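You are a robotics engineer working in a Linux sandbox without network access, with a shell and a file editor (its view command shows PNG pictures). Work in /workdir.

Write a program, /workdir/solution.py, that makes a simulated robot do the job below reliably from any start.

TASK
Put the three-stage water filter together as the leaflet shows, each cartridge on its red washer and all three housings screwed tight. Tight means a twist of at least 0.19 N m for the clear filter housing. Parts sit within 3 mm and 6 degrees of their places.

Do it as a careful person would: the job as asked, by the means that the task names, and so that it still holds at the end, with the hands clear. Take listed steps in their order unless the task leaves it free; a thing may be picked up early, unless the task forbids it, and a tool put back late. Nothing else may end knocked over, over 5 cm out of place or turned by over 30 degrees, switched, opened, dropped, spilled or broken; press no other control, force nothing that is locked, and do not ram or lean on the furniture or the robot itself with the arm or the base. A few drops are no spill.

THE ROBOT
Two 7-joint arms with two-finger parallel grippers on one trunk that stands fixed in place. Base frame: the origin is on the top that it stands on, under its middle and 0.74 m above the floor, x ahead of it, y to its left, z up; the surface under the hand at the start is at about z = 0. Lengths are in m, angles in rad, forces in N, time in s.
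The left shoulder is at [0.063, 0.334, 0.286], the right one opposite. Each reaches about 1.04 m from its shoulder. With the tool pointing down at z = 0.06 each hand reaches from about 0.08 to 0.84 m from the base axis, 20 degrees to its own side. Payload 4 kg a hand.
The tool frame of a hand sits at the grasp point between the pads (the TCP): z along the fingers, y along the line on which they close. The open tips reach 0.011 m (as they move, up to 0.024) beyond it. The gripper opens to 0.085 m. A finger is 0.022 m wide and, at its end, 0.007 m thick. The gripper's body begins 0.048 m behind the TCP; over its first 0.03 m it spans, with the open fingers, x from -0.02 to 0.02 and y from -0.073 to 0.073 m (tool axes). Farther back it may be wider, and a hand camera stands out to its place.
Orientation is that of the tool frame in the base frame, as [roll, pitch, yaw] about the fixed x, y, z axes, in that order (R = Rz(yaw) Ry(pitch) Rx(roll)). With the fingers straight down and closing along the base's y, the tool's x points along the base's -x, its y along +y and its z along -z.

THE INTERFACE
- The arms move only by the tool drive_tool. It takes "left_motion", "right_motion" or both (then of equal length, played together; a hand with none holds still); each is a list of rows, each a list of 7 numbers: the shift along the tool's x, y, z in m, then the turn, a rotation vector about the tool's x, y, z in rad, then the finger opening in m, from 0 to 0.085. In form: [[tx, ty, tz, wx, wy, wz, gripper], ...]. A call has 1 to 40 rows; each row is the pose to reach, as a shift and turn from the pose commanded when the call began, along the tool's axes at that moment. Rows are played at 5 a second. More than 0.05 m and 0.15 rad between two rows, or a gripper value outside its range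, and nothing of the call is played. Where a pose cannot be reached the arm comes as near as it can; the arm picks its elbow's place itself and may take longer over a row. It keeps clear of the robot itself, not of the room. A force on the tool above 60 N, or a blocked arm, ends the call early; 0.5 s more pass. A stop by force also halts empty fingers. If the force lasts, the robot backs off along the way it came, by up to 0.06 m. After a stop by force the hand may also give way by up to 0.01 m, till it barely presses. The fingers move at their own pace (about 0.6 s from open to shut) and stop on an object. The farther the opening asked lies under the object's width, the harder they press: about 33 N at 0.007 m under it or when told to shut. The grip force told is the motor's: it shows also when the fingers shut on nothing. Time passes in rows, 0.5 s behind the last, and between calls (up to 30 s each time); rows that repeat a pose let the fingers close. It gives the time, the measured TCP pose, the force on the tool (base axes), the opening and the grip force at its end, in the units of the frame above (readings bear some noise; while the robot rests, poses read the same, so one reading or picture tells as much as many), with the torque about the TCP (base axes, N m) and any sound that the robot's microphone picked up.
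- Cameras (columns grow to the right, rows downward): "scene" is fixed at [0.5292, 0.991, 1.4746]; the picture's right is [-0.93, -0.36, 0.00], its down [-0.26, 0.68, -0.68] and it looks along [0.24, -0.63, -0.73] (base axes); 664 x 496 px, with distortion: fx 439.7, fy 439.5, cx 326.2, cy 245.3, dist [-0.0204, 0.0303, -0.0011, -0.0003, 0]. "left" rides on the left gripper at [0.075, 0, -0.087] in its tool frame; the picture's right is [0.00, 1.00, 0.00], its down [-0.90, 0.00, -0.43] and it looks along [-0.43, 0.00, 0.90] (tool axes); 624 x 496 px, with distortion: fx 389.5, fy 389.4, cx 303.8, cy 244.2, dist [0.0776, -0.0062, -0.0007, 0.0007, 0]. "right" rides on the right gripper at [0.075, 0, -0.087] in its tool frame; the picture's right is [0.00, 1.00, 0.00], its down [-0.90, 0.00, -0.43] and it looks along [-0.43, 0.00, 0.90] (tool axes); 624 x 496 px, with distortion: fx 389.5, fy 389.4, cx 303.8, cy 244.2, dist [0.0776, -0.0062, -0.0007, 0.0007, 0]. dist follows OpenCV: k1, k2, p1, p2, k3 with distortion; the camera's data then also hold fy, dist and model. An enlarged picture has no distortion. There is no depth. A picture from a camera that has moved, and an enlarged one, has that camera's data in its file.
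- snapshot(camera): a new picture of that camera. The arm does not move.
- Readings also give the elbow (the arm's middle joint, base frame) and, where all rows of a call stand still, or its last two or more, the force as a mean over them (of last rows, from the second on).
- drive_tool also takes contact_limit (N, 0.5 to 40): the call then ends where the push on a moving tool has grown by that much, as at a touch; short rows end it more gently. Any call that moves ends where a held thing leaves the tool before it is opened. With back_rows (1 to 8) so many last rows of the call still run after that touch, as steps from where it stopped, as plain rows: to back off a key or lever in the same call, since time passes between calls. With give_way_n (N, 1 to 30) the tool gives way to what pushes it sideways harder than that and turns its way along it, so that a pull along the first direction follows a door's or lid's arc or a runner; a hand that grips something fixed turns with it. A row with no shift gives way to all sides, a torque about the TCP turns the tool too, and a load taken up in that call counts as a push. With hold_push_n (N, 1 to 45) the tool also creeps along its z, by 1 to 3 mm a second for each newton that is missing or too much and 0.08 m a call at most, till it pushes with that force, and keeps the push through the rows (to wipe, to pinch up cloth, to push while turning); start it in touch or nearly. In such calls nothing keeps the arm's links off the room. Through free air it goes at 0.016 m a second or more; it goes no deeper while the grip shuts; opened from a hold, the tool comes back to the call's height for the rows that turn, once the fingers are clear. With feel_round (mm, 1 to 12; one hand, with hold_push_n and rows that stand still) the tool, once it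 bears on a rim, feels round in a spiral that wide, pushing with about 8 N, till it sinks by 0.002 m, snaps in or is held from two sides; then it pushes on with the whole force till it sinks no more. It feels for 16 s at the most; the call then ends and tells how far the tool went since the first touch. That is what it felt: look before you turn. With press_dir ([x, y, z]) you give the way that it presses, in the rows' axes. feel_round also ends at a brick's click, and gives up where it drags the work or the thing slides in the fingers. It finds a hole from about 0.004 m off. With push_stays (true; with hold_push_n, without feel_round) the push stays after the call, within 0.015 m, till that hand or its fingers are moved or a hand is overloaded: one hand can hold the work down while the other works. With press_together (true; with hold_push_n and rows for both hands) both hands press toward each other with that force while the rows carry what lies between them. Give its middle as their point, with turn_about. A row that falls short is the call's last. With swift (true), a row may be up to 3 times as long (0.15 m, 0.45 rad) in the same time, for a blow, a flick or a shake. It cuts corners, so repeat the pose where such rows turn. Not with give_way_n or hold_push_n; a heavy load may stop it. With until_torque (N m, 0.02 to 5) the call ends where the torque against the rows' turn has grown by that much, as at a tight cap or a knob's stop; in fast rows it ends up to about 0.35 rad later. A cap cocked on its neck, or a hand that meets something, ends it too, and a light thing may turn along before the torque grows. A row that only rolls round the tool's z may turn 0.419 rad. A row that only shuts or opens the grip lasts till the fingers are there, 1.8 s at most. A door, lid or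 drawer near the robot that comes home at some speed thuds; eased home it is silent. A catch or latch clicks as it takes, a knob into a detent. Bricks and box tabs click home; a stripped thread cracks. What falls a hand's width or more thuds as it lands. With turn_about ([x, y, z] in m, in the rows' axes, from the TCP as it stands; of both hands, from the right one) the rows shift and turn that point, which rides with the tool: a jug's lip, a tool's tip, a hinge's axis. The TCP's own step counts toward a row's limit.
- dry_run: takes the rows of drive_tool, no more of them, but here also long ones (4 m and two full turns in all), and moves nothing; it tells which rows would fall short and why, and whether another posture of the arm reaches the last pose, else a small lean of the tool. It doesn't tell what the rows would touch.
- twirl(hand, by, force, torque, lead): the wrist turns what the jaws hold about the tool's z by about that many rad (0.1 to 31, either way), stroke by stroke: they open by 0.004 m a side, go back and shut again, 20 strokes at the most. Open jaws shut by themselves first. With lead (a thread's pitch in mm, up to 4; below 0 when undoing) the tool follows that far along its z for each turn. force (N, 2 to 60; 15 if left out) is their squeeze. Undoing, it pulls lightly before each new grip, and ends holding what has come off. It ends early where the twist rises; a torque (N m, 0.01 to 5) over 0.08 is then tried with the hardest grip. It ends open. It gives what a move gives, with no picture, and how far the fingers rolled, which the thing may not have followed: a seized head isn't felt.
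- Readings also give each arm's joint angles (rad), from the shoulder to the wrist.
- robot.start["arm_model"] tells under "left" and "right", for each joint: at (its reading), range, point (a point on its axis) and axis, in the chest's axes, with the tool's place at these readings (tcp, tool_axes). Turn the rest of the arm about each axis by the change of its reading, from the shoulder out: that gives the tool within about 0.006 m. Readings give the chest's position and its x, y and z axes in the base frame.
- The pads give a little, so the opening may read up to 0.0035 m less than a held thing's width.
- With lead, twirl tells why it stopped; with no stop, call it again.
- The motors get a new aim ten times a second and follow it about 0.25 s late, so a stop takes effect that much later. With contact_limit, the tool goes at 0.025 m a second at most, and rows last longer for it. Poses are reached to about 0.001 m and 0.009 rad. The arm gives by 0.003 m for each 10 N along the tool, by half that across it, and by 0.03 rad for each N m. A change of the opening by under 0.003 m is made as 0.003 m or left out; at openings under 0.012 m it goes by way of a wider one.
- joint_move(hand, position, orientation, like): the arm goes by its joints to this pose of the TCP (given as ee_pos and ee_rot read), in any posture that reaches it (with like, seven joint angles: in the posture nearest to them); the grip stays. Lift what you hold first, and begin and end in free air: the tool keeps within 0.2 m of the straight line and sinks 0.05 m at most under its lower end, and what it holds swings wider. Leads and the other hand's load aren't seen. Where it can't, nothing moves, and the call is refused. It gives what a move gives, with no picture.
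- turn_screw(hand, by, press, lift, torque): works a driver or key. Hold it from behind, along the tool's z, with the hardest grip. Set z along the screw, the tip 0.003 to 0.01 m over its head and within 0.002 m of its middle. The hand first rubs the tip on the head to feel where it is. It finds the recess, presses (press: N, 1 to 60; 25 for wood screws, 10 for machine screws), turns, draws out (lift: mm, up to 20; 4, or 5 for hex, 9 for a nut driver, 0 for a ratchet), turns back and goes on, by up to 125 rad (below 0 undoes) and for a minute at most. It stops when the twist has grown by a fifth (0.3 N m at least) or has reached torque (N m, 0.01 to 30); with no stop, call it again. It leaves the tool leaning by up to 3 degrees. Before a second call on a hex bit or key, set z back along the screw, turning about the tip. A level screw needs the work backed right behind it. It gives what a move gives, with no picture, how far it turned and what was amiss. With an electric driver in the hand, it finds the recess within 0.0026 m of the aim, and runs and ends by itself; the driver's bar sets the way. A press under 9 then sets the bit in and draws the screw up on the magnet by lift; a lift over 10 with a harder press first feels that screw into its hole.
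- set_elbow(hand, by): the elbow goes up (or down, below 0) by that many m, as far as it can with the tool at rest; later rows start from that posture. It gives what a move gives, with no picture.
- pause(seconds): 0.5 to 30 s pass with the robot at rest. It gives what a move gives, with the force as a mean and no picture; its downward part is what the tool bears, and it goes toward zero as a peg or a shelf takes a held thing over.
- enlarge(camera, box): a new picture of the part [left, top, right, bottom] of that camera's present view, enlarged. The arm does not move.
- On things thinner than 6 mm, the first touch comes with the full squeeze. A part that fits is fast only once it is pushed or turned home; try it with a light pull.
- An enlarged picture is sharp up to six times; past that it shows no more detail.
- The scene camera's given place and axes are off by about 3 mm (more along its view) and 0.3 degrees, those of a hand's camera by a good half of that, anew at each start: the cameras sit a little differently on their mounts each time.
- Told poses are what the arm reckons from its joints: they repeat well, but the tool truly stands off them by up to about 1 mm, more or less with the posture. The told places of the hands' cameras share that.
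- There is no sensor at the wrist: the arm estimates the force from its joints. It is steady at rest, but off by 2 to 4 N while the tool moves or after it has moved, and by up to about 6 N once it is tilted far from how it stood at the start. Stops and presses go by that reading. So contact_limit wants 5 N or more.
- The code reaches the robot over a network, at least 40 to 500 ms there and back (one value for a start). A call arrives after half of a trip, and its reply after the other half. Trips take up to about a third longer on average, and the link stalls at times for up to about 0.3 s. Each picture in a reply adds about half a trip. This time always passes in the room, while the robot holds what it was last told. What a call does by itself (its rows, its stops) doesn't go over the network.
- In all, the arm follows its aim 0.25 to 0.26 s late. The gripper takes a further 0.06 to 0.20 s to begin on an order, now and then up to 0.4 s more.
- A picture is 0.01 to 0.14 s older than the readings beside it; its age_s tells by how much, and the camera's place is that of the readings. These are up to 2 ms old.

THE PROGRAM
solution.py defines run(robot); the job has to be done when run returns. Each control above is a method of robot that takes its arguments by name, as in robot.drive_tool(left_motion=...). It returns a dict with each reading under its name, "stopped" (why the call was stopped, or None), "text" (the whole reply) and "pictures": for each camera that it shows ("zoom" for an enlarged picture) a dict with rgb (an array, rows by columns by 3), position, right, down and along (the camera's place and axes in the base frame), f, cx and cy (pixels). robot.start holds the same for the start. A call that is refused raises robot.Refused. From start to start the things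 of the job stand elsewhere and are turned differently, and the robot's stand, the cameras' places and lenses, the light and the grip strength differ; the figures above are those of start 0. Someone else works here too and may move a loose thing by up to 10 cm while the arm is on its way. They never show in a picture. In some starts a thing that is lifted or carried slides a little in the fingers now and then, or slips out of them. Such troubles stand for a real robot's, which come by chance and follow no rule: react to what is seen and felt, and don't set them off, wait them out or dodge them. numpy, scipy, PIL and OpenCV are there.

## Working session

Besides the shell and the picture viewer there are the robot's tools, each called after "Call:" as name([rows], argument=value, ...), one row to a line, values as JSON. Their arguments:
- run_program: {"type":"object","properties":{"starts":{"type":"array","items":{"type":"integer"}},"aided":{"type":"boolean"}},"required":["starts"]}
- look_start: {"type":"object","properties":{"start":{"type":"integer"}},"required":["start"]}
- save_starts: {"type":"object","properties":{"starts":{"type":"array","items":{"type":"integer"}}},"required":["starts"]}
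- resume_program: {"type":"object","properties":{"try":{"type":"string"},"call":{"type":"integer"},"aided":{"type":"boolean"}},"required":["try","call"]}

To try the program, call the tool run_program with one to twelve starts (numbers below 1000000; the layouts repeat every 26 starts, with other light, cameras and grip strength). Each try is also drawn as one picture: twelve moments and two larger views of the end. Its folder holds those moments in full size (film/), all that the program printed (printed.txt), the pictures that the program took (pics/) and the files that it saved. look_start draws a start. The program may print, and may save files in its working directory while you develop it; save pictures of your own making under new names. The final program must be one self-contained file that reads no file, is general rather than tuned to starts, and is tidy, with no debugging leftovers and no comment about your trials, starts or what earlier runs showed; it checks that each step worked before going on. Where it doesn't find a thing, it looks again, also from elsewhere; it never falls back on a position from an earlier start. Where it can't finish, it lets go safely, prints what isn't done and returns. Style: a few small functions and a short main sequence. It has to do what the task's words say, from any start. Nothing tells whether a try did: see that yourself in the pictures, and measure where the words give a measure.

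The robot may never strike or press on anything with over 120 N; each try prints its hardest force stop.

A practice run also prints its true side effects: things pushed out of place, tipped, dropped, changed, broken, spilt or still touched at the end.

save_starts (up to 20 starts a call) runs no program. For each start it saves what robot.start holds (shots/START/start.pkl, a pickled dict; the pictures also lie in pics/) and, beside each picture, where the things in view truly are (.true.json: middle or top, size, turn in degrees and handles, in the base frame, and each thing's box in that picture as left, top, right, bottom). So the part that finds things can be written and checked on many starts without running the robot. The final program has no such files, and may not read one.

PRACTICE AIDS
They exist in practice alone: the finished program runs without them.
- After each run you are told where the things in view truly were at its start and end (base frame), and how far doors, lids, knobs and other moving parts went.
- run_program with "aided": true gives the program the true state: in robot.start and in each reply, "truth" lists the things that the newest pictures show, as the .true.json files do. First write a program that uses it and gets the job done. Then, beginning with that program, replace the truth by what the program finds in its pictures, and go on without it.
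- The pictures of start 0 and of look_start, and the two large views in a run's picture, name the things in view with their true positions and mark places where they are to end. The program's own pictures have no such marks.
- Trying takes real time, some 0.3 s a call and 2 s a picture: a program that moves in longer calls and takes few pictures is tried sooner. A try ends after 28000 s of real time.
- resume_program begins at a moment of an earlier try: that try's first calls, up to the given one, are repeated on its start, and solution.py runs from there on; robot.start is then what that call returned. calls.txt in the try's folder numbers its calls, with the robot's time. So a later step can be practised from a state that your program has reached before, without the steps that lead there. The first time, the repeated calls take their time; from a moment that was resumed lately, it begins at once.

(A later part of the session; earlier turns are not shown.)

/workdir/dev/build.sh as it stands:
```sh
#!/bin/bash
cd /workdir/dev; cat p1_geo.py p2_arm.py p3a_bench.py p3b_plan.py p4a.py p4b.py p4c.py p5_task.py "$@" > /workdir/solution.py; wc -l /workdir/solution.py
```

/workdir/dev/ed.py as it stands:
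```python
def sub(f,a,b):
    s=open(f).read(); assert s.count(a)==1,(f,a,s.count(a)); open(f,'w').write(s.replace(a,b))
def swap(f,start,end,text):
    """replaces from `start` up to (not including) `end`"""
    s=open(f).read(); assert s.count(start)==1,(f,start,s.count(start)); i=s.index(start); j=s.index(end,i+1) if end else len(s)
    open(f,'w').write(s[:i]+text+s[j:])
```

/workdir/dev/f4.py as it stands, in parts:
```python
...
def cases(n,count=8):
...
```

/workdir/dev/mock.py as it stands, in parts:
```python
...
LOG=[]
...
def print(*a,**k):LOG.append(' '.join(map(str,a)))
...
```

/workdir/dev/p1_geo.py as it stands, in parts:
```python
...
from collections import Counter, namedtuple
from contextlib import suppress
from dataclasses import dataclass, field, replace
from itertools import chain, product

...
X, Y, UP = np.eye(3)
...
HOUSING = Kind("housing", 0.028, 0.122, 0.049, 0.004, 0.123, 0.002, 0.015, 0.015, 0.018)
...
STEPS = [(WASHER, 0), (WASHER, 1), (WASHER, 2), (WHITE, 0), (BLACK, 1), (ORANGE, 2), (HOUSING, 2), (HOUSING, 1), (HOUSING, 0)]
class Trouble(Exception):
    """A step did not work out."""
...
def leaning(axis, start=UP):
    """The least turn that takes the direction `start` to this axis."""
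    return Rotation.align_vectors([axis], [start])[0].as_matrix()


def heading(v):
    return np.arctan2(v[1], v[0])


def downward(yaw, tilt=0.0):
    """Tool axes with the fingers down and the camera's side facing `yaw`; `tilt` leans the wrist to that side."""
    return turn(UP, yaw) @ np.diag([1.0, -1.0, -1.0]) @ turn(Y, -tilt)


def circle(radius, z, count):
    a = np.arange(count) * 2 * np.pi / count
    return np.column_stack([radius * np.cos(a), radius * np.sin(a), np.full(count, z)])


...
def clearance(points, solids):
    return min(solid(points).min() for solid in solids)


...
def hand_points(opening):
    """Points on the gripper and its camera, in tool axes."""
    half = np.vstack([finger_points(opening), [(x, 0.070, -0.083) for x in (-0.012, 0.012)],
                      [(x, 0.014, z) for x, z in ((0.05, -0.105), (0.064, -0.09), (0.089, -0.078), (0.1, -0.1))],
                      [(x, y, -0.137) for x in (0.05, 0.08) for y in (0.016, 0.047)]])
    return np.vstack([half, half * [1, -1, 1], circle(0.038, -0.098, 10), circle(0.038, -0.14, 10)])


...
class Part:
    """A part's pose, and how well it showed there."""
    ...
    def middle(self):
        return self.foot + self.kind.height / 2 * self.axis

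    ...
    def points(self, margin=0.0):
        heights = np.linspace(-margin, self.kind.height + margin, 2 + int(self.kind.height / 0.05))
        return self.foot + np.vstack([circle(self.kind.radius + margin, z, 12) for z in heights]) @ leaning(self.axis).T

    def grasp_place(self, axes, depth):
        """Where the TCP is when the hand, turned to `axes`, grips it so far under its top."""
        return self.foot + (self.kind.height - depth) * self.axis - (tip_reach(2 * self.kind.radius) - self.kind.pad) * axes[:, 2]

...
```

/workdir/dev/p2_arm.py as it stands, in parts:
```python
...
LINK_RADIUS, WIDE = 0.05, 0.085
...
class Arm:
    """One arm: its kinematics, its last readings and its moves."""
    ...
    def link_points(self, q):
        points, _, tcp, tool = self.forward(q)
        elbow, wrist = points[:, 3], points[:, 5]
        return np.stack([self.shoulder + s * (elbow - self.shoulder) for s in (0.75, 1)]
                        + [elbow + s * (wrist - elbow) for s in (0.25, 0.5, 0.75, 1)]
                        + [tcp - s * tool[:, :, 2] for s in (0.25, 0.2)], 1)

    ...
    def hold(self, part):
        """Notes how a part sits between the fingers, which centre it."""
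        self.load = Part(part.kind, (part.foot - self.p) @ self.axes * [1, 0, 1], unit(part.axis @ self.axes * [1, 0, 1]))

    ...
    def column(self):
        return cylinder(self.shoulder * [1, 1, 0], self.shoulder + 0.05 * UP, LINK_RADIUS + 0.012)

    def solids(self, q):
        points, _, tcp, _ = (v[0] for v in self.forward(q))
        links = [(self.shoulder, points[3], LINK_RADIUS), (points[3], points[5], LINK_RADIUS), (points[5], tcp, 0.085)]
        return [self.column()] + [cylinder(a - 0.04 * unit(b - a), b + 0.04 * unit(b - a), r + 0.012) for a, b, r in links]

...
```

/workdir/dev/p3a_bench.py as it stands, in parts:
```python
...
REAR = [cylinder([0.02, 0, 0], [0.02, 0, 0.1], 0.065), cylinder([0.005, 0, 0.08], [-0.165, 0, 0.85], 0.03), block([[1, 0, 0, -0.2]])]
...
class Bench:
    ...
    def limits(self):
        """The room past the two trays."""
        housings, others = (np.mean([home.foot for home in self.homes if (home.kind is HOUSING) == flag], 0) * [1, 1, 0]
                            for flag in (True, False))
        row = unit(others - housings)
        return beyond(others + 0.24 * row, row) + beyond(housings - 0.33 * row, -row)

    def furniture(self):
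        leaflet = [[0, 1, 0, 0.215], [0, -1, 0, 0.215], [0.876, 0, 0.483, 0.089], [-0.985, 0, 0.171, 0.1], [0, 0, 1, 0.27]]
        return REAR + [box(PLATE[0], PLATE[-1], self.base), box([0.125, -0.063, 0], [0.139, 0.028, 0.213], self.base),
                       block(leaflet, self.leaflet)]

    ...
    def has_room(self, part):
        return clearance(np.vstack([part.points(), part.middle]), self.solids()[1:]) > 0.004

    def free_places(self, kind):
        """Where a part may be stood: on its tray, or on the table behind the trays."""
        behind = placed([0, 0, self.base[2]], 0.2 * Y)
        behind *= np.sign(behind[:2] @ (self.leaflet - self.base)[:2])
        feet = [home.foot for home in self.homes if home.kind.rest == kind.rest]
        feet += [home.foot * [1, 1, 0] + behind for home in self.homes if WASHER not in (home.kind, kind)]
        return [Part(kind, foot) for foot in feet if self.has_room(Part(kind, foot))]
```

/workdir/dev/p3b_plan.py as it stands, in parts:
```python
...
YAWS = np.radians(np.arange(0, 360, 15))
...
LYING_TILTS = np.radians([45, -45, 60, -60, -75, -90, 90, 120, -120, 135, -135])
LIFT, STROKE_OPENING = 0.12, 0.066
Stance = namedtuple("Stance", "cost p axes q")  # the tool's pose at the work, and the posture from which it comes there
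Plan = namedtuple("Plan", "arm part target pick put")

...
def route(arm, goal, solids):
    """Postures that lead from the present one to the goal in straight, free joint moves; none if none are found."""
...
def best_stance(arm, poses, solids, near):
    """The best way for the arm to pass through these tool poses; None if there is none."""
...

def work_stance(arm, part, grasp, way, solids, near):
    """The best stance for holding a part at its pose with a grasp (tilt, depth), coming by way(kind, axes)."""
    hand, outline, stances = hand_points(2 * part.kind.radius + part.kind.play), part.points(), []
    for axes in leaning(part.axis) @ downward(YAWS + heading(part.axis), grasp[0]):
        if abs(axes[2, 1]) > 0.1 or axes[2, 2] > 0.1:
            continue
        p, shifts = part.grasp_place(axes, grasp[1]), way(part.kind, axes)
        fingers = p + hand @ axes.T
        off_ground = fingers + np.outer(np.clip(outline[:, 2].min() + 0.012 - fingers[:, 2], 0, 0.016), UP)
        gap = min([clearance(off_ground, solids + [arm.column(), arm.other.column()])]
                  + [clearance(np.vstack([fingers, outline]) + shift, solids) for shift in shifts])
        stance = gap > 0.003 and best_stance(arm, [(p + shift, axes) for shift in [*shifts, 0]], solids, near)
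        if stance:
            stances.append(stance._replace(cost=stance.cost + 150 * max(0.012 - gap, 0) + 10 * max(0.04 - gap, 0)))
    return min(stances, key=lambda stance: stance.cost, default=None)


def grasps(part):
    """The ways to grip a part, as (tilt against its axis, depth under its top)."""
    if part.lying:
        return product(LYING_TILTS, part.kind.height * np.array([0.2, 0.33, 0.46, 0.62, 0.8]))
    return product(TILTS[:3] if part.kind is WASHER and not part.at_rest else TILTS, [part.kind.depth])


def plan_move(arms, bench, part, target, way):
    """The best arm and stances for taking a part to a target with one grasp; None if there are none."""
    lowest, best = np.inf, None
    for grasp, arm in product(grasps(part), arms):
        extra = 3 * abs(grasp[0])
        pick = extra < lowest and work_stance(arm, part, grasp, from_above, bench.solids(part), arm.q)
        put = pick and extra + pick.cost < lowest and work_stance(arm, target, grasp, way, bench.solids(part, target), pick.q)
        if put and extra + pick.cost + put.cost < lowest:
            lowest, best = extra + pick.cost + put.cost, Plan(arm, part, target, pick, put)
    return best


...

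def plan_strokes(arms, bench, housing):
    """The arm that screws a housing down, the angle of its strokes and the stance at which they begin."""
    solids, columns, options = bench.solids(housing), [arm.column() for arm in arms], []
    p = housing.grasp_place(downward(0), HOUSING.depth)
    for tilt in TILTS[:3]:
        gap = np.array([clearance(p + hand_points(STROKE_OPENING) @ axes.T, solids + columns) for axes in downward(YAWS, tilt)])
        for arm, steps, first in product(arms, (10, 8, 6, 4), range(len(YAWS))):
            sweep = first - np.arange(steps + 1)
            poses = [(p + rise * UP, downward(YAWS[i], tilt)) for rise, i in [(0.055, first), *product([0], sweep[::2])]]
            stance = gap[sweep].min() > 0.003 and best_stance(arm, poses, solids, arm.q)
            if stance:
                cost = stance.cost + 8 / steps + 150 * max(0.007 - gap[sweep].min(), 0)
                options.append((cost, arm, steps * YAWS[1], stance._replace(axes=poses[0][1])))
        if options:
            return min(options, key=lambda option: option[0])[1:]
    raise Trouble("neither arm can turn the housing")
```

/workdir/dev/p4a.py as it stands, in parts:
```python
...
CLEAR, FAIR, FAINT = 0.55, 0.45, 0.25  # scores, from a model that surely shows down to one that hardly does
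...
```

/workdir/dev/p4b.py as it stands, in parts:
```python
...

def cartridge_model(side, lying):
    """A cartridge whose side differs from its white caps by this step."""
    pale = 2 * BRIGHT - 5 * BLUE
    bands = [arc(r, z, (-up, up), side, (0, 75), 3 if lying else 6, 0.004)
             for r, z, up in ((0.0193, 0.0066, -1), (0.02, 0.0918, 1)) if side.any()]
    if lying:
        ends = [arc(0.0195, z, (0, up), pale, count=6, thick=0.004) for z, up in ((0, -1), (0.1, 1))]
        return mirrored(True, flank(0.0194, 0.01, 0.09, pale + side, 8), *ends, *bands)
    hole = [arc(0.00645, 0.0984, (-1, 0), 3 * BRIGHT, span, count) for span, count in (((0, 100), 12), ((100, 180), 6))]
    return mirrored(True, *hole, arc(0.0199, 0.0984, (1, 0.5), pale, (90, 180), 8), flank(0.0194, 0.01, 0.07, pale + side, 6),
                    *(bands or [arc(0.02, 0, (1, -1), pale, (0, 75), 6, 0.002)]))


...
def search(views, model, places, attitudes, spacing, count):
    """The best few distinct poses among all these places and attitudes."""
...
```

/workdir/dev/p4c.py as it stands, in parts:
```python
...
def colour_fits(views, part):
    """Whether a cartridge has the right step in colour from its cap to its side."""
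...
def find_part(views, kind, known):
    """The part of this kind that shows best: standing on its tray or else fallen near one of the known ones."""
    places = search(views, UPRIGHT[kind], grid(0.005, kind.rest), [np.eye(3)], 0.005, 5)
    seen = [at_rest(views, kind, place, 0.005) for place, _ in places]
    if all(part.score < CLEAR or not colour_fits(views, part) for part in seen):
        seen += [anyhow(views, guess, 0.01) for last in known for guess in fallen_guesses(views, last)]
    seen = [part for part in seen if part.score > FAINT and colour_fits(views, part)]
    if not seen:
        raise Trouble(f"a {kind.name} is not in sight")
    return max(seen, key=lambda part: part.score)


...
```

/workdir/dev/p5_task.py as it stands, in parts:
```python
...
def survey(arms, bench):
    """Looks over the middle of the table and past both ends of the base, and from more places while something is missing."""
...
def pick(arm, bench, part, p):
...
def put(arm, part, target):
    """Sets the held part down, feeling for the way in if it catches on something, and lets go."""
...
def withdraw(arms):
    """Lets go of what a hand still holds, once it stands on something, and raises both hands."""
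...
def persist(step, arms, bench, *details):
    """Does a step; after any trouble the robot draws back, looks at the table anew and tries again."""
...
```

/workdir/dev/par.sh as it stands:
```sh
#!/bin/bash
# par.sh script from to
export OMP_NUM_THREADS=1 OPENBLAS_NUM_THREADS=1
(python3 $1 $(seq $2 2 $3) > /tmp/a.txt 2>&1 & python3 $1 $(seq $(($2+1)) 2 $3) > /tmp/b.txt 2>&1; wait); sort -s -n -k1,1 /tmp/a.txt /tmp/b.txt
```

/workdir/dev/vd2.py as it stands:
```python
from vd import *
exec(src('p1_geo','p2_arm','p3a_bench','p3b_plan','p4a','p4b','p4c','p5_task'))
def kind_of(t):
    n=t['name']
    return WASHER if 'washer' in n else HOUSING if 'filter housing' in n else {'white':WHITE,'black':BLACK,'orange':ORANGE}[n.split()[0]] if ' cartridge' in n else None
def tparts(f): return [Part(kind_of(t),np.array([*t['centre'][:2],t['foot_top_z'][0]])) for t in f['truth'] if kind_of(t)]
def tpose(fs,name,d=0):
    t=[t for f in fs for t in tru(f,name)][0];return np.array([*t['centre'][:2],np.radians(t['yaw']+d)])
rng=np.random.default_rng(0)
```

```bash
cd /workdir/dev && mkdir -p old/v28 && cp p*.py old/v28/ && cat > y6.py <<'E'
# toppled parts, end to end in the mock
from mock import *
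import mock
from builtins import print
from f4 import cases
G=mock.__dict__
PL=[];_pf=G['plan_fit']
def pf(arms,b,seat):
    p=_pf(arms,b,seat);PL.append((('fit' if p.target is seat else 'lay' if p.target.lying else 'up')+p.arm.side[0],round(np.degrees(np.arccos(min(1,-p.put.axes[2,2])))),round(float(p.pick.cost),1),round(float(p.put.cost),1)));return p
G['plan_fit']=pf
LOW=[1];B=[None];_n=Arm.note
def note(s,r):
    x=_n(s,r)
    if B[0]: LOW[0]=min(LOW[0],min(t(s.link_points(s.q)[0]).min()-LINK_RADIUS for t in B[0].limits()+B[0].furniture()))
    return x
Arm.note=note
for n in map(int,sys.argv[1:]):
    B[0]=None
    for m,arms,b,p,seat,k in cases(n):
        t=time.time();PL.clear();LOG.clear();info=(p.middle[:2],round(np.degrees(heading(p.axis))));LOW[0]=1;B[0]=b;m.warn.clear()
        b.loose=[q for q in b.loose if q is p or q.kind is not HOUSING or p.kind is not HOUSING]
        try:persist(fit,arms,b,*STEPS[k]);res='OK'
        except Trouble as e:res='NO'
        print(n,k,res,*info,PL,[l[14:60] for l in LOG if isinstance(l,str)],f'low {LOW[0]*1e3:.0f} {time.time()-t:.0f}s',len(m.warn) or '',flush=True)
        withdraw(arms);survey(arms,b)
E
cat > y6s.py <<'E'
import sys,re,numpy as np
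L=open(sys.argv[1]).read().splitlines()
print(len(L),'cases; NO',sum(' NO ' in l for l in L),'troubles',sum(not re.search(r"\] \[\] low",l) for l in L),'lay',sum("'lay" in l for l in L),'steep',sum(bool(re.search(r"'up.', (7|8|9)\d",l)) for l in L),
 'putcost>4',sum(any(float(x)>4 for x in re.findall(r"'(?:up|lay).', \d+, [\d.]+, ([\d.]+)",l)) for l in L),'low<15',sum(int(re.search(r'low (-?\d+)',l)[1])<15 for l in L if 'low ' in l),'cpu',np.percentile([int(re.search(r'(\d+)s *\d*$',l)[1]) for l in L if 'low ' in l],[50,90,100]))
E
timeout 570 ./par.sh y6.py 0 11 > /tmp/base.txt; python3 y6s.py /tmp/base.txt; grep -v "\] \[\] low" /tmp/base.txt | cut -c1-260 | head -12
```

```text
Traceback (most recent call last):
  File "/workdir/dev/y6s.py", line 4, in <module>
    'putcost>4',sum(any(float(x)>4 for x in re.findall(r"'(?:up|lay).', \d+, [\d.]+, ([\d.]+)",l)) for l in L),'low<15',sum(int(re.search(r'low (-?\d+)',l)[1])<15 for l in L if 'low ' in l),'cpu',np.percentile([int(re.search(r'(\d+)s *\d*$',l)[1]) for l in L if 'low ' in l],[50,90,100]))
                                                                                                                                                                                                    ~~~~~~~~~~~~~^^^^^^^^^^^^^^^^^^^^^^^^^^^^^^^^^^^^^^^^^^^^^^^^^^^^^^^^^^^^^^^^^^^^^^^^^^^^^^
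IndexError: index -1 is out of bounds for axis 0 with size 0
```

```bash
cd /workdir/dev; pgrep -af "y6.py" ; wc -l /tmp/a.txt /tmp/b.txt; sort -s -n -k1,1 /tmp/a.txt /tmp/b.txt > /tmp/base.txt; python3 y6s.py /tmp/base.txt; grep -v "\] \[\] low" /tmp/base.txt | cut -c1-260 | head -12; diff -q p4b.py old/v28/p4b.py; grep -n "0.03 \* (amounts" p4b.py
```

```text
  21 /tmp/a.txt
  28 /tmp/b.txt
  49 total
49 cases; NO 2 troubles 5 lay 9 steep 13 putcost>4 2 low<15 5 cpu [  8.   18.2 365. ]
<string>:265: UserWarning: Gimbal lock detected. Setting third angle to zero since it is not possible to uniquely determine all angles.
<string>:288: UserWarning: Gimbal lock detected. Setting third angle to zero since it is not possible to uniquely determine all angles.
2 3 OK [0.374 0.189] 33 [('upl', 45, 1.7, 6.0), ('upr', 75, 2.2, 5.1), ('upl', 60, 0.9, 7.2), ('upr', 75, 2.5, 5.1), ('fitl', 10, 0.5, 0.5)] ['the left arm does not get on (no free way).', 'the right arm does not get on (no free way).', 'the left arm does not 
4 6 NO [ 0.055 -0.422] 179 [] ['neither arm can take the housing to its socket', 'neither arm can take the housing to its socket', 'neither arm can take the housing to its socket', 'neither arm can take the housing to its socket', 'neither arm can take the hou
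5 8 NO [ 0.061 -0.23 ] -177 [] ['neither arm can take the housing to its socket', 'neither arm can take the housing to its socket', 'neither arm can take the housing to its socket', 'neither arm can take the housing to its socket', 'neither arm can take the ho
99:        best = amounts[np.argsort(0.03 * (amounts ** 2).sum(1) - match(views, model, *poses(amounts), reach))[:10 * len(ways)]]
```

```bash
cd /workdir/dev && python3 - <<'E'
from ed import *
sub('p1_geo.py',"from contextlib import suppress\n","from contextlib import suppress\nfrom copy import copy\n")
swap('p3b_plan.py',"def work_stance(","def grasps(",'''def work_stance(arm, part, grasp, way, solids, near, budget):
    """The best stance within a budget for holding a part at its pose with a grasp (tilt, depth), coming by way(kind, axes)."""
    hand, outline, stances = hand_points(2 * part.kind.radius + part.kind.play), part.points(), []
    for axes in leaning(part.axis) @ downward(YAWS + heading(part.axis), grasp[0]):
        lean = np.arccos(np.clip(-axes[2, 2], -1, 1))
        cost = 1.5 * lean + 4 * max(lean - 0.8, 0)
        if abs(axes[2, 1]) > 0.1 or lean > 1.6 or cost > budget:
            continue
        p, shifts = part.grasp_place(axes, grasp[1]), way(part.kind, axes)
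        fingers = p + hand @ axes.T
        off_ground = fingers + np.outer(np.clip(outline[:, 2].min() + 0.012 - fingers[:, 2], 0, 0.016), UP)
        gap = min([clearance(off_ground, solids + [arm.column(), arm.other.column()])]
                  + [clearance(np.vstack([fingers, outline]) + shift, solids) for shift in shifts])
        stance = gap > 0.003 and best_stance(arm, [(p + shift, axes) for shift in [*shifts, 0]], solids, near)
        if stance:
            stances.append(stance._replace(cost=cost + stance.cost + 150 * max(0.012 - gap, 0) + 10 * max(0.04 - gap, 0)))
    return min((stance for stance in stances if stance.cost < budget), key=lambda stance: stance.cost, default=None)


''')
swap('p3b_plan.py',"def plan_move(","def plan_strokes(",'''def can_carry(plan, solids):
    """Whether a free route leads from the one stance to the other with the part in the hand."""
    ghost = copy(plan.arm)
    ghost.q, ghost.p, ghost.axes, ghost.width = plan.pick.q, plan.pick.p, plan.pick.axes, 2 * plan.part.kind.radius
    ghost.hold(plan.part)
    return bool(route(ghost, plan.put.q, solids + [ghost.column(), ghost.other.column()]))


def plan_move(arms, bench, part, target, way, budget):
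    """The best arm and stances within a budget for taking a part to a target with one grasp; None if there are none."""
    best = None
    for grasp, arm in product(grasps(part), arms):
        pick = work_stance(arm, part, grasp, from_above, bench.solids(part), arm.q, budget)
        put = pick and work_stance(arm, target, grasp, way, bench.solids(part, target), pick.q, budget - pick.cost)
        plan = Plan(arm, part, target, pick, put)
        if put and can_carry(plan, bench.solids(part)):
            budget, best = pick.cost + put.cost, plan
    return best


def stopovers(arms, bench, part, seat, budget):
    """Poses from which a part gets to its seat: standing at a free place, or else lying there so that it can be stood up."""
    bench = replace(bench, loose=[other for other in bench.loose if other is not part])
    places = [place for place in bench.free_places(part.kind) if plan_move(arms, bench, place, seat, past_camera, budget)]
    places.sort(key=lambda place: np.linalg.norm(place.foot - part.foot))
    yield from places
    for place, axis in product(places if part.lying else [], circle(1, 0, 8)):
        laid = Part(part.kind, place.foot + part.kind.radius * UP - part.kind.height / 2 * axis, axis)
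        if bench.has_room(laid) and plan_move(arms, bench, laid, place, from_above, budget - 1):
            yield laid


def plan_fit(arms, bench, seat):
    """A plan that takes a part to its seat or else, as a toppled one needs, a step nearer to that; easy moves come first."""
    parts = sorted((part for part in bench.loose if part.kind is seat.kind), key=lambda part: np.linalg.norm(part.foot - seat.foot))
    direct = ((part, seat, past_camera, np.inf) for part in parts if not part.lying)
    indirect = ((part, stopover, from_above, budget) for budget, part in product(BUDGETS, parts)
                for stopover in stopovers(arms, bench, part, seat, budget))
    for move in chain(direct, indirect):
        plan = plan_move(arms, bench, *move)
        if plan:
            return plan
    raise Trouble(f"neither arm can take the {seat.kind.name} to its socket")


''')
sub('p3b_plan.py',"LIFT, STROKE_OPENING = 0.12, 0.066\n","LIFT, STROKE_OPENING = 0.12, 0.066\nBUDGETS = (6.5, 9, np.inf)  # a stance costs the more the nearer it comes to things and to the joints' ends, and the more it leans\n")
E
sed -i 's/try:persist(fit,arms,b,\*STEPS\[k\]);res/try:fit(arms,b,*STEPS[k]);res/; s/except Trouble as e:res=.NO./except Trouble as e:res="NO";LOG.append(" "*14+str(e));arms[0].load=arms[1].load=None/' y6.py
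export OMP_NUM_THREADS=1 OPENBLAS_NUM_THREADS=1
(python3 -W ignore y6.py 0 2 4 6 8 10 12 > /tmp/a.txt 2>&1 & python3 -W ignore y6.py 1 3 5 7 9 11 13 > /tmp/b.txt 2>&1; wait); sort -s -n -k1,1 /tmp/a.txt /tmp/b.txt > /tmp/new.txt;  python3 y6s.py /tmp/new.txt; grep -v "\] \[\] low" /tmp/new.txt | cut -c1-220 | head -12
```

```text
Still running in the background as job /tmp/bash_jobs.1000/46a531e9af7f (pid 7710).
```

```bash
cd /workdir/dev; sort -s -n -k1,1 /tmp/a.txt /tmp/b.txt > /tmp/new.txt;  python3 y6s.py /tmp/new.txt; grep -v "\] \[\] low" /tmp/new.txt | cut -c1-220 | head -12; grep "'up., 9\|'up., 7" /tmp/new.txt | cut -c1-170 | head; grep -c . /tmp/a.txt /tmp/b.txt
```

```text
42 cases; NO 0 troubles 0 lay 15 steep 2 putcost>4 2 low<15 1 cpu [15. 29. 38.]
/tmp/a.txt:19
/tmp/b.txt:23
```

```bash
cd /workdir/runs; grep -h "^      [a-z].*err" 02[3-7]_*/printed.txt | awk '{$1=$1};1' | grep -v " 4\. \] \| 13\. \] " | sed 's/cartridge//' | cut -c1-110 | sort | awk 'NR%1==0' | head -70
```

```text
black  [228.8 78.6 21.4] 0.54 err [ 1.4 0.3 -0.8] tilt 90 vs 89.1
black  [231.4 80. 22.3] 0.54 err [ 1.7 0.5 -0.3] tilt 90 vs 89.6
black  [232.3 79.9 21.6] 0.55 err [ 1. 0.1 -1.2] tilt 90 vs 89.8
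black  [233.9 80.5 21.2] 0.55 err [ 0.1 -0. -0.8] tilt 90 vs 88.9
black  [235. 80.9 21.9] 0.54 err [ 0.6 0.1 -1.1] tilt 90 vs 90.0
black  [294.4 72.3 22.3] 0.68 err [ 0. 0.2 -1.3] tilt 90 vs 90.7
black  [338. 120.7 17.9] 0.80 err [-0.4 0.7 -2.4] tilt 90 vs 91.5
housing [ 149.4 -504.4 29.3] 0.85 err [-0.5 2. -1.3] tilt 85 vs 84.0
housing [ 156. -446. 4.] 0.62 err [0. 1. 0.]
housing [ 172. -463. 4.] 0.71 err [-0. 0. 0.]
housing [ 184.2 -529. 29.7] 1.09 err [-0.3 1.9 -1.8] tilt 90 vs 89.6
housing [ 186.2 -591.1 13.6] 0.73 err [-0.3 0.3 9.6] tilt 180 vs 0.6
housing [ 186.4 -591.1 13.8] 0.73 err [-0. 0.4 9.8] tilt 180 vs 0.7
housing [ 186.9 -592.6 12.5] 0.72 err [-0.7 -0.1 8.5] tilt 180 vs 0.5
housing [ 187.1 -430. 27. ] 0.90 err [-0.3 -2.1 -2.2] tilt 90 vs 87.4
housing [ 187.1 -591.6 12.5] 0.72 err [-0.4 -0.3 8.5] tilt 180 vs 0.5
housing [ 187.4 -429.9 27.8] 0.89 err [-0.4 -1.9 -2.4] tilt 90 vs 88.4
housing [ 194.2 -263.8 28.7] 0.82 err [0.3 0.7 0.1] tilt 90 vs 90.6
housing [ 196.5 -415.8 26. ] 0.95 err [-0.7 -1.9 -2.6] tilt 90 vs 86.8
housing [ 202.9 -416.3 26.1] 0.97 err [-0.5 -1.4 -3.1] tilt 90 vs 87.3
housing [ 205. -415.6 25.2] 0.97 err [-0.7 -2.5 -3.1] tilt 90 vs 86.6
housing [ 206.1 -414.5 25.9] 0.98 err [-0.9 -2.4 -2.9] tilt 90 vs 87.1
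housing [ 206.9 -413. 25.7] 0.96 err [-1. -1.8 -3.5] tilt 90 vs 87.4
housing [ 217. -113.6 29. ] 0.94 err [-0.9 -1.9 -2. ] tilt 84 vs 83.5
housing [ 253.6 -709.2 27.3] 0.94 err [-1.2 6.8 1.2] tilt 99 vs 79.7
housing [ 287. -509. 4.] 0.74 err [0. 0. 0.]
housing [ 81.8 -568.7 40.1] 0.64 err [-0.6 0.2 -4. ] tilt 96 vs 96.6
housing [ 82.1 -568.6 40.9] 0.63 err [-0.4 0.1 -3.4] tilt 96 vs 96.9
housing [171. -52. 4.] 0.88 err [1. 1. 0.]
housing [255.1 -99.4 30.2] 0.98 err [-0.5 -1.9 -1.2] tilt 84 vs 84.7
housing [27.8 7.8 3.5] 0.45 err [-162.7 156.7 -38.1] tilt 0 vs 13.3
housing [28.3 7.3 3.4] 0.42 err [-162.2 155.9 -38.3] tilt 0 vs 13.5
housing [29.1 9.2 3.3] 0.41 err [-161.5 157.7 -38.4] tilt 0 vs 13.4
housing [32. 9.8 5.1] 0.43 err [-159.9 156.8 -36.6] tilt 0 vs 13.5
orange  [172.3 614.8 23. ] 0.44 err [-12.8 14.7 -8. ] tilt 103 vs 90.0
orange  [179.8 202.8 45.8] 0.49 err [1.4 2.3 0.9] tilt 102 vs 107.4
orange  [230.6 209.4 24. ] 0.71 err [-0.2 0.2 1.3] tilt 86 vs 85.2
orange  [253.7 581.4 26. ] 0.88 err [-0.3 -0.5 -1. ] tilt 86 vs 90.0
washer [160.8 153. 6.3] 0.61 err [1.8 0.2 1.8] tilt 180 vs 4.3
washer [160.9 153. 7.1] 0.61 err [1.9 0.1 2.6] tilt 180 vs 3.0
white  [247.2 510.9 26. ] 0.78 err [-0.7 -0.1 3.3] tilt 78 vs 78.0
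white  [247.7 514.4 26. ] 0.73 err [-0.2 0.3 3.3] tilt 78 vs 78.0
white  [290.4 144.6 38.7] 0.72 err [ 0.2 0.5 -0.3] tilt 102 vs 101.6
white  [291.5 145.3 37.1] 0.85 err [ 0.2 -0.3 -1.1] tilt 101 vs 100.6
white  [291.9 145. 38.7] 0.76 err [ 0.5 0.3 -0.3] tilt 101 vs 101.6
white  [292.1 145.6 38.7] 0.75 err [ 0.8 -0.4 -0.3] tilt 101 vs 101.6
white  [292.9 145.8 38.7] 0.72 err [ 0.6 -0. -0.3] tilt 101 vs 101.6
```

```bash
cd /workdir/dev && python3 - <<'E'
from ed import *
sub('p4c.py',"    seen = [part for part in seen if part.score > FAINT and colour_fits(views, part)]\n",
"    seen = [part for part in seen if part.score > (FAINT if part.at_rest else FAIR)\n            and colour_fits(views, part) and clearance(part.middle, REAR) > 0]\n")
E
sort -s -n -k1,1 /tmp/a.txt /tmp/b.txt > /tmp/new.txt;  python3 y6s.py /tmp/new.txt; grep -v "\] \[\] low" /tmp/new.txt | cut -c1-220 | head -12; cut -c1-150 /tmp/new.txt | sed -n '17,32p'
```

```text
42 cases; NO 0 troubles 0 lay 15 steep 2 putcost>4 2 low<15 1 cpu [15. 29. 38.]
2 3 OK [0.374 0.189] 33 [('upl', 45, 2.9, 2.7), ('fitl', 10, 0.8, 0.8)] [] low 15 12s 
2 4 OK [0.305 0.113] 68 [('layr', 0, 0.7, 1.0), ('upr', 60, 1.3, 3.3), ('fitl', 0, 0.9, 0.4)] [] low 30 33s 
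2 5 OK [0.259 0.118] -123 [('upl', 45, 1.9, 1.6), ('fitr', 10, 0.6, 0.8)] [] low 32 18s 
2 6 OK [ 0.136 -0.444] -176 [('layr', 45, 2.2, 2.5), ('upl', 45, 2.2, 1.4), ('fitl', 30, 1.0, 1.3)] [] low 35 28s 
2 7 OK [ 0.305 -0.42 ] 73 [('upl', 45, 2.2, 1.6), ('fitr', 20, 0.6, 0.9)] [] low 38 16s 
2 8 OK [ 0.231 -0.627] -54 [('upr', 45, 2.6, 1.8), ('fitr', 30, 1.1, 1.7)] [] low 20 12s 
2 6 OK [ 0.155 -0.501] -174 [('layr', 45, 1.7, 2.5), ('upl', 45, 1.9, 1.4), ('fitl', 30, 1.0, 1.3)] [] low 44 28s 
2 8 OK [ 0.117 -0.483] 158 [('layr', 45, 1.7, 2.5), ('upl', 45, 2.2, 1.4), ('fitl', 30, 1.0, 1.0)] [] low 57 29s 
3 3 OK [0.196 0.066] -150 [('upl', 60, 2.8, 3.5), ('fitl', 0, 0.4, 0.2)] [] low -1 8s 
3 4 OK [0.195 0.014] 172 [('layr', 0, 1.8, 0.5), ('upr', 60, 1.2, 3.1), ('fitl', 0, 0.4, 0.5)] [] low 36 25s 
3 5 OK [0.325 0.206] 41 [('upr', 75, 1.6, 4.9), ('fitl', 0, 0.3, 0.8)] [] low 36 24s 
3 6 OK [ 0.071 -0.454] 155 [('layr', 45, 2.0, 3.1), ('upr', 45, 1.8, 1.5), ('fitr', 30, 1.1, 1.3)] [] low 59 38s 
3 7 OK [ 0.346 -0.536] -16 [('upr', 45, 1.7, 1.7), ('fitr', 20, 0.8, 0.9)] [] low 57 15s 
3 8 OK [ 0.137 -0.644] -109 [('upr', 60, 1.8, 3.1), ('fitr', 10, 0.6, 0.7)] [] low 36 14s 
3 6 OK [ 0.116 -0.556] -114 [('upr', 45, 1.8, 1.7), ('fitr', 30, 1.6, 1.5)] [] low 59 14s 
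3 8 OK [ 0.172 -0.6  ] -87 [('upr', 60, 1.4, 3.2), ('fitr', 10, 0.8, 0.6)] [] low 42 13s 
```

```bash
cd /workdir/dev; sort -s -n -k1,1 /tmp/a.txt /tmp/b.txt > /tmp/new.txt;  python3 y6s.py /tmp/new.txt; grep -v "\] \[\] low" /tmp/new.txt | cut -c1-220 | head -12; ps aux | grep y6 | head -3
```

```text
69 cases; NO 4 troubles 4 lay 21 steep 2 putcost>4 2 low<15 1 cpu [ 16.   33.2 330. ]
4 6 NO [ 0.055 -0.422] 179 [] ['neither arm can take the housing to its socket'] low 1000 330s 
4 6 NO [ 0.135 -0.425] -150 [] ['neither arm can take the housing to its socket'] low 1000 324s 
5 8 NO [ 0.061 -0.23 ] -177 [] ['neither arm can take the housing to its socket'] low 1000 287s 
7 6 NO [ 0.051 -0.094] -161 [] ['neither arm can take the housing to its socket'] low 1000 314s 
agent     8015  0.0  0.0   4320  2688 ?        S    23:28   0:00 grep y6
```

```bash
cd /workdir/dev; pkill -f y6.py; python3 - <<'E'
from ed import *
sub('p3b_plan.py','''    bench = replace(bench, loose=[other for other in bench.loose if other is not part])
''','''    if not plan_move(arms, bench, part, part, from_above, 2 * budget):
        return
    bench = replace(bench, loose=[other for other in bench.loose if other is not part])
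''')
E
./par.sh mock.py 0 25 | cut -c1-200
```

```text
0 [16, 'The filter is assembled.'] sim 500s calls 337 cpu 11s []
1 [12, 'The filter is assembled.'] sim 537s calls 350 cpu 16s []
2 [12, 'The filter is assembled.'] sim 564s calls 365 cpu 23s ['limit left [ 1.32  0.97 -0.14  0.23  0.13  1.94 -1.59] <module> run withdraw slide']
3 [12, 'The filter is assembled.'] sim 540s calls 348 cpu 19s []
4 [12, 'The filter is assembled.'] sim 555s calls 354 cpu 20s []
5 [12, 'The filter is assembled.'] sim 560s calls 366 cpu 26s []
6 [12, 'The filter is assembled.'] sim 558s calls 354 cpu 17s []
7 [12, 'The filter is assembled.'] sim 565s calls 358 cpu 22s ['limit right [ 1.37  0.99  0.13  0.25 -0.12  1.9  -1.1 ] <module> run withdraw slide']
8 [12, 'The filter is assembled.'] sim 551s calls 351 cpu 16s []
9 [12, 'The filter is assembled.'] sim 535s calls 350 cpu 19s []
10 [12, 'The filter is assembled.'] sim 559s calls 357 cpu 23s []
11 [12, 'The filter is assembled.'] sim 542s calls 350 cpu 19s []
12 [8, 'The filter is assembled.'] sim 468s calls 327 cpu 11s []
13 [12, 'The filter is assembled.'] sim 557s calls 355 cpu 15s []
14 [12, 'The filter is assembled.'] sim 561s calls 358 cpu 18s []
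15 [12, 'The filter is assembled.'] sim 562s calls 360 cpu 24s []
16 [12, 'The filter is assembled.'] sim 557s calls 354 cpu 20s []
17 [12, 'The filter is assembled.'] sim 525s calls 345 cpu 17s []
18 [12, 'The filter is assembled.'] sim 546s calls 350 cpu 20s ['limit right [ 1.35  0.99  0.14  0.27 -0.13  1.89 -0.55] <module> run withdraw slide']
19 [12, 'The filter is assembled.'] sim 547s calls 351 cpu 20s ['limit right [ 1.35  1.09  0.11  0.2  -0.1   1.85 -0.83] <module> run withdraw slide']
20 [12, 'The filter is assembled.'] sim 545s calls 351 cpu 20s []
21 [12, 'The filter is assembled.'] sim 542s calls 354 cpu 22s []
22 [12, 'The filter is assembled.'] sim 535s calls 351 cpu 20s []
23 [12, 'The filter is assembled.'] sim 544s calls 350 cpu 17s []
24 [12, 'The filter is assembled.'] sim 570s calls 377 cpu 17s []
25 [12, 'The filter is assembled.'] sim 562s calls 370 cpu 20s []
```

```bash
cd /workdir/dev; cat w1.py | head -30; export OMP_NUM_THREADS=1; (timeout 560 python3 w1.py > /tmp/a.txt 2>&1 & timeout 560 python3 f1.py 027_start2:1 027_start18:1 027_start9:2 027_start7:1 027_start21:2 026_start1:1 > /tmp/b.txt 2>&1; wait); cut -c1-170 /tmp/a.txt; grep -v "tilt 0 vs 0" /tmp/b.txt | cut -c1-170
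```

```text
from vd2 import *
for n in map(int,sys.argv[1:]):
    F=first_survey(views_of(RUNS[n],globals()));b=Bench();t=time.time()
    try:read_bench([f['view'] for f in F],b)
    except Trouble as e:print(n,'TROUBLE',e);continue
    T=[p for f in F for p in tparts(f)]
    d=lambda a,c:np.r_[(a-c)[:2]*1e3,np.degrees((a[2]-c[2]+np.pi)%(2*np.pi)-np.pi)].round(1)
    print(n,len(F),f'{time.time()-t:.0f}s',d(b.base,tpose(F,'base')),d(b.leaflet,tpose(F,'leaflet',-90)),' '.join(f"{p.kind.name[:2]} {min(np.linalg.norm((p.foot-q.foot)[:2]) for q in T if q.kind is p.kind)*1e3:.1f}/{p.score:.2f}" for p in b.loose),flush=True)
027_start2 6 12 19s 3
    white cartridge [290.93 145.9   35.43] 0.85 err [ 0.2 -0.2 -1.3] tilt 101 vs 99 yaw -57.0 vs 26
027_start18 6 16 26s 3
    white cartridge [247.31 510.91  25.84] 0.78 err [-0.8  0.1  2.2] tilt 78 vs 79 yaw -93.0 vs 179
027_start9 7 12 4s 5
027_start7 5 16 28s 5
    orange cartridge [253.77 581.24  26.  ] 0.88 err [-0.2 -0.7 -1. ] tilt 86 vs 90 yaw -98.0 vs 168
027_start21 4 16 40s 7
    housing [ 217.54 -113.06   30.27] 0.94 err [-0.7 -1.4 -2.6] tilt 84 vs 85 yaw -31.0 vs -117
026_start1 8 12 8s 1
    washer [160.74 153.16   6.69] 0.61 err [1.7 0.3 2.2] tilt 180 vs 3 yaw 24.0 vs 115
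```

```bash
cd /workdir/dev; ./par.sh w1.py 0 16 | cut -c1-170; ./build.sh; python3 -m py_compile ../solution.py && echo compiled
```

```text
0 12 43s [ 0.8 -0.4  0.4] [1.2 0.7 0.7] wa 0.2/0.74 wa 0.6/0.73 wa 0.4/0.72 wh 0.5/0.81 bl 0.6/1.01 or 0.5/0.94 ho 0.4/0.73 ho 0.6/0.66 ho 0.1/0.65
1 12 41s [ 0.7 -0.3  0.7] [0.1 0.4 0.5] wa 1.2/0.66 wa 1.0/0.64 wa 1.0/0.63 wh 1.3/0.79 bl 1.1/0.95 or 1.5/0.85 ho 1.0/0.78 ho 0.3/0.69 ho 0.6/0.68
2 12 40s [-0.3 -0.5  0.5] [-0.5  0.6 -0.2] wa 0.5/0.75 wa 1.0/0.74 wa 0.8/0.71 wh 0.5/0.83 bl 1.2/1.00 or 0.7/0.90 ho 1.1/0.74 ho 0.1/0.72 ho 0.8/0.62
3 12 39s [ 1.2  0.7 -0.4] [-0.1 -0.4 -0.2] wa 0.2/0.77 wa 0.3/0.76 wa 0.8/0.73 wh 0.4/0.86 bl 0.5/0.98 or 0.7/0.92 ho 1.2/0.79 ho 0.9/0.78 ho 0.2/0.76
4 12 41s [1.  0.5 0.1] [ 1.2 -0.3 -0.1] wa 0.9/0.79 wa 0.4/0.76 wa 0.8/0.76 wh 0.3/0.86 bl 0.6/0.89 or 0.3/0.96 ho 2.0/1.01 ho 1.0/0.99 ho 0.4/0.87
5 12 41s [ 0.3  0.5 -0.6] [-0.9 -0.9 -0.2] wa 0.6/0.73 wa 1.2/0.71 wa 1.0/0.70 wh 0.6/0.84 bl 0.5/1.00 or 0.2/0.92 ho 0.8/0.83 ho 1.0/0.75 ho 0.5/0.73
6 12 44s [ 0.2 -1.7  0. ] [ 0.3 -1.4  0.3] wa 1.3/0.71 wa 1.7/0.70 wa 1.5/0.67 wh 0.3/0.82 bl 0.9/0.99 or 1.4/0.92 ho 1.7/0.60 ho 2.4/0.58 ho 1.8/0.52
7 12 41s [ 0.2 -0.1  0. ] [-0.4  0.6  0.3] wa 0.4/0.69 wa 0.3/0.68 wa 0.2/0.67 wh 0.7/0.82 bl 0.1/0.99 or 0.9/0.89 ho 0.5/0.82 ho 0.5/0.74 ho 0.3/0.73
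8 12 42s [-0.   0.5 -0.3] [-0.7 -1.  -0.3] wa 0.4/0.73 wa 0.3/0.72 wa 0.4/0.71 wh 0.7/0.83 bl 0.5/1.00 or 0.9/0.87 ho 1.6/0.91 ho 1.5/0.87 ho 1.1/0.75
9 12 44s [-0.3  0.4  0.6] [-0.7  1.6  0.4] wa 0.5/0.73 wa 0.7/0.71 wa 0.8/0.70 wh 0.4/0.81 bl 0.4/0.99 or 0.6/0.90 ho 0.9/0.88 ho 1.1/0.79 ho 1.3/0.75
10 12 45s [ 0.9 -0.6 -0.2] [-0.1 -0.1  0.5] wa 0.3/0.73 wa 0.8/0.72 wa 0.2/0.72 wh 0.1/0.82 bl 0.0/1.01 or 0.7/0.91 ho 0.2/0.75 ho 0.1/0.73 ho 1.2/0.73
11 12 46s [-1.   1.  -0.5] [-2.1 -0.5 -0.5] wa 2.1/0.72 wa 0.9/0.70 wa 1.3/0.69 wh 0.9/0.80 bl 1.3/1.01 or 0.6/0.91 ho 1.8/0.73 ho 0.9/0.65 ho 2.2/0.65
12 12 41s [ 0.4 -0.5  0.3] [ 0.8 -0.4 -0.1] wa 0.9/0.77 wa 1.3/0.74 wa 0.9/0.74 wh 0.9/0.83 bl 0.7/0.96 or 1.2/0.93 ho 0.6/0.84 ho 0.7/0.79 ho 0.3/0.74
13 16 57s [ 0.8  0.2 -0.2] [ 0.   0.5 -0.4] wa 0.5/0.68 wa 0.4/0.65 wa 0.7/0.65 wh 0.5/0.76 bl 0.2/0.89 or 0.3/0.94 ho 0.1/0.89 ho 0.1/0.81 ho 0.3/0.79
14 8 27s [ 0.1  0.6 -0.7] [ 0.2  1.2 -0.2] wa 1.1/0.76 wa 1.3/0.73 wa 1.6/0.67 wh 1.0/0.71 bl 0.9/0.91 or 1.5/0.95 ho 0.9/0.91 ho 1.0/0.92 ho 0.8/0.84
15 12 42s [ 0.8 -1.1  0. ] [0.8 0.  0.4] wa 0.2/0.75 wa 0.8/0.74 wa 0.8/0.73 wh 0.7/0.88 bl 0.6/1.00 or 1.0/0.92 ho 0.9/0.82 ho 0.8/0.74 ho 0.7/0.70
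16 8 29s [ 0.7 -0.2 -0.3] [0.1 0.8 0.1] wa 0.1/0.80 wa 0.1/0.79 wa 0.4/0.76 wh 0.2/0.92 bl 0.1/1.02 or 0.2/0.94 ho 0.8/0.85 ho 1.5/0.77 ho 1.4/0.74
1095 /workdir/solution.py
compiled
```

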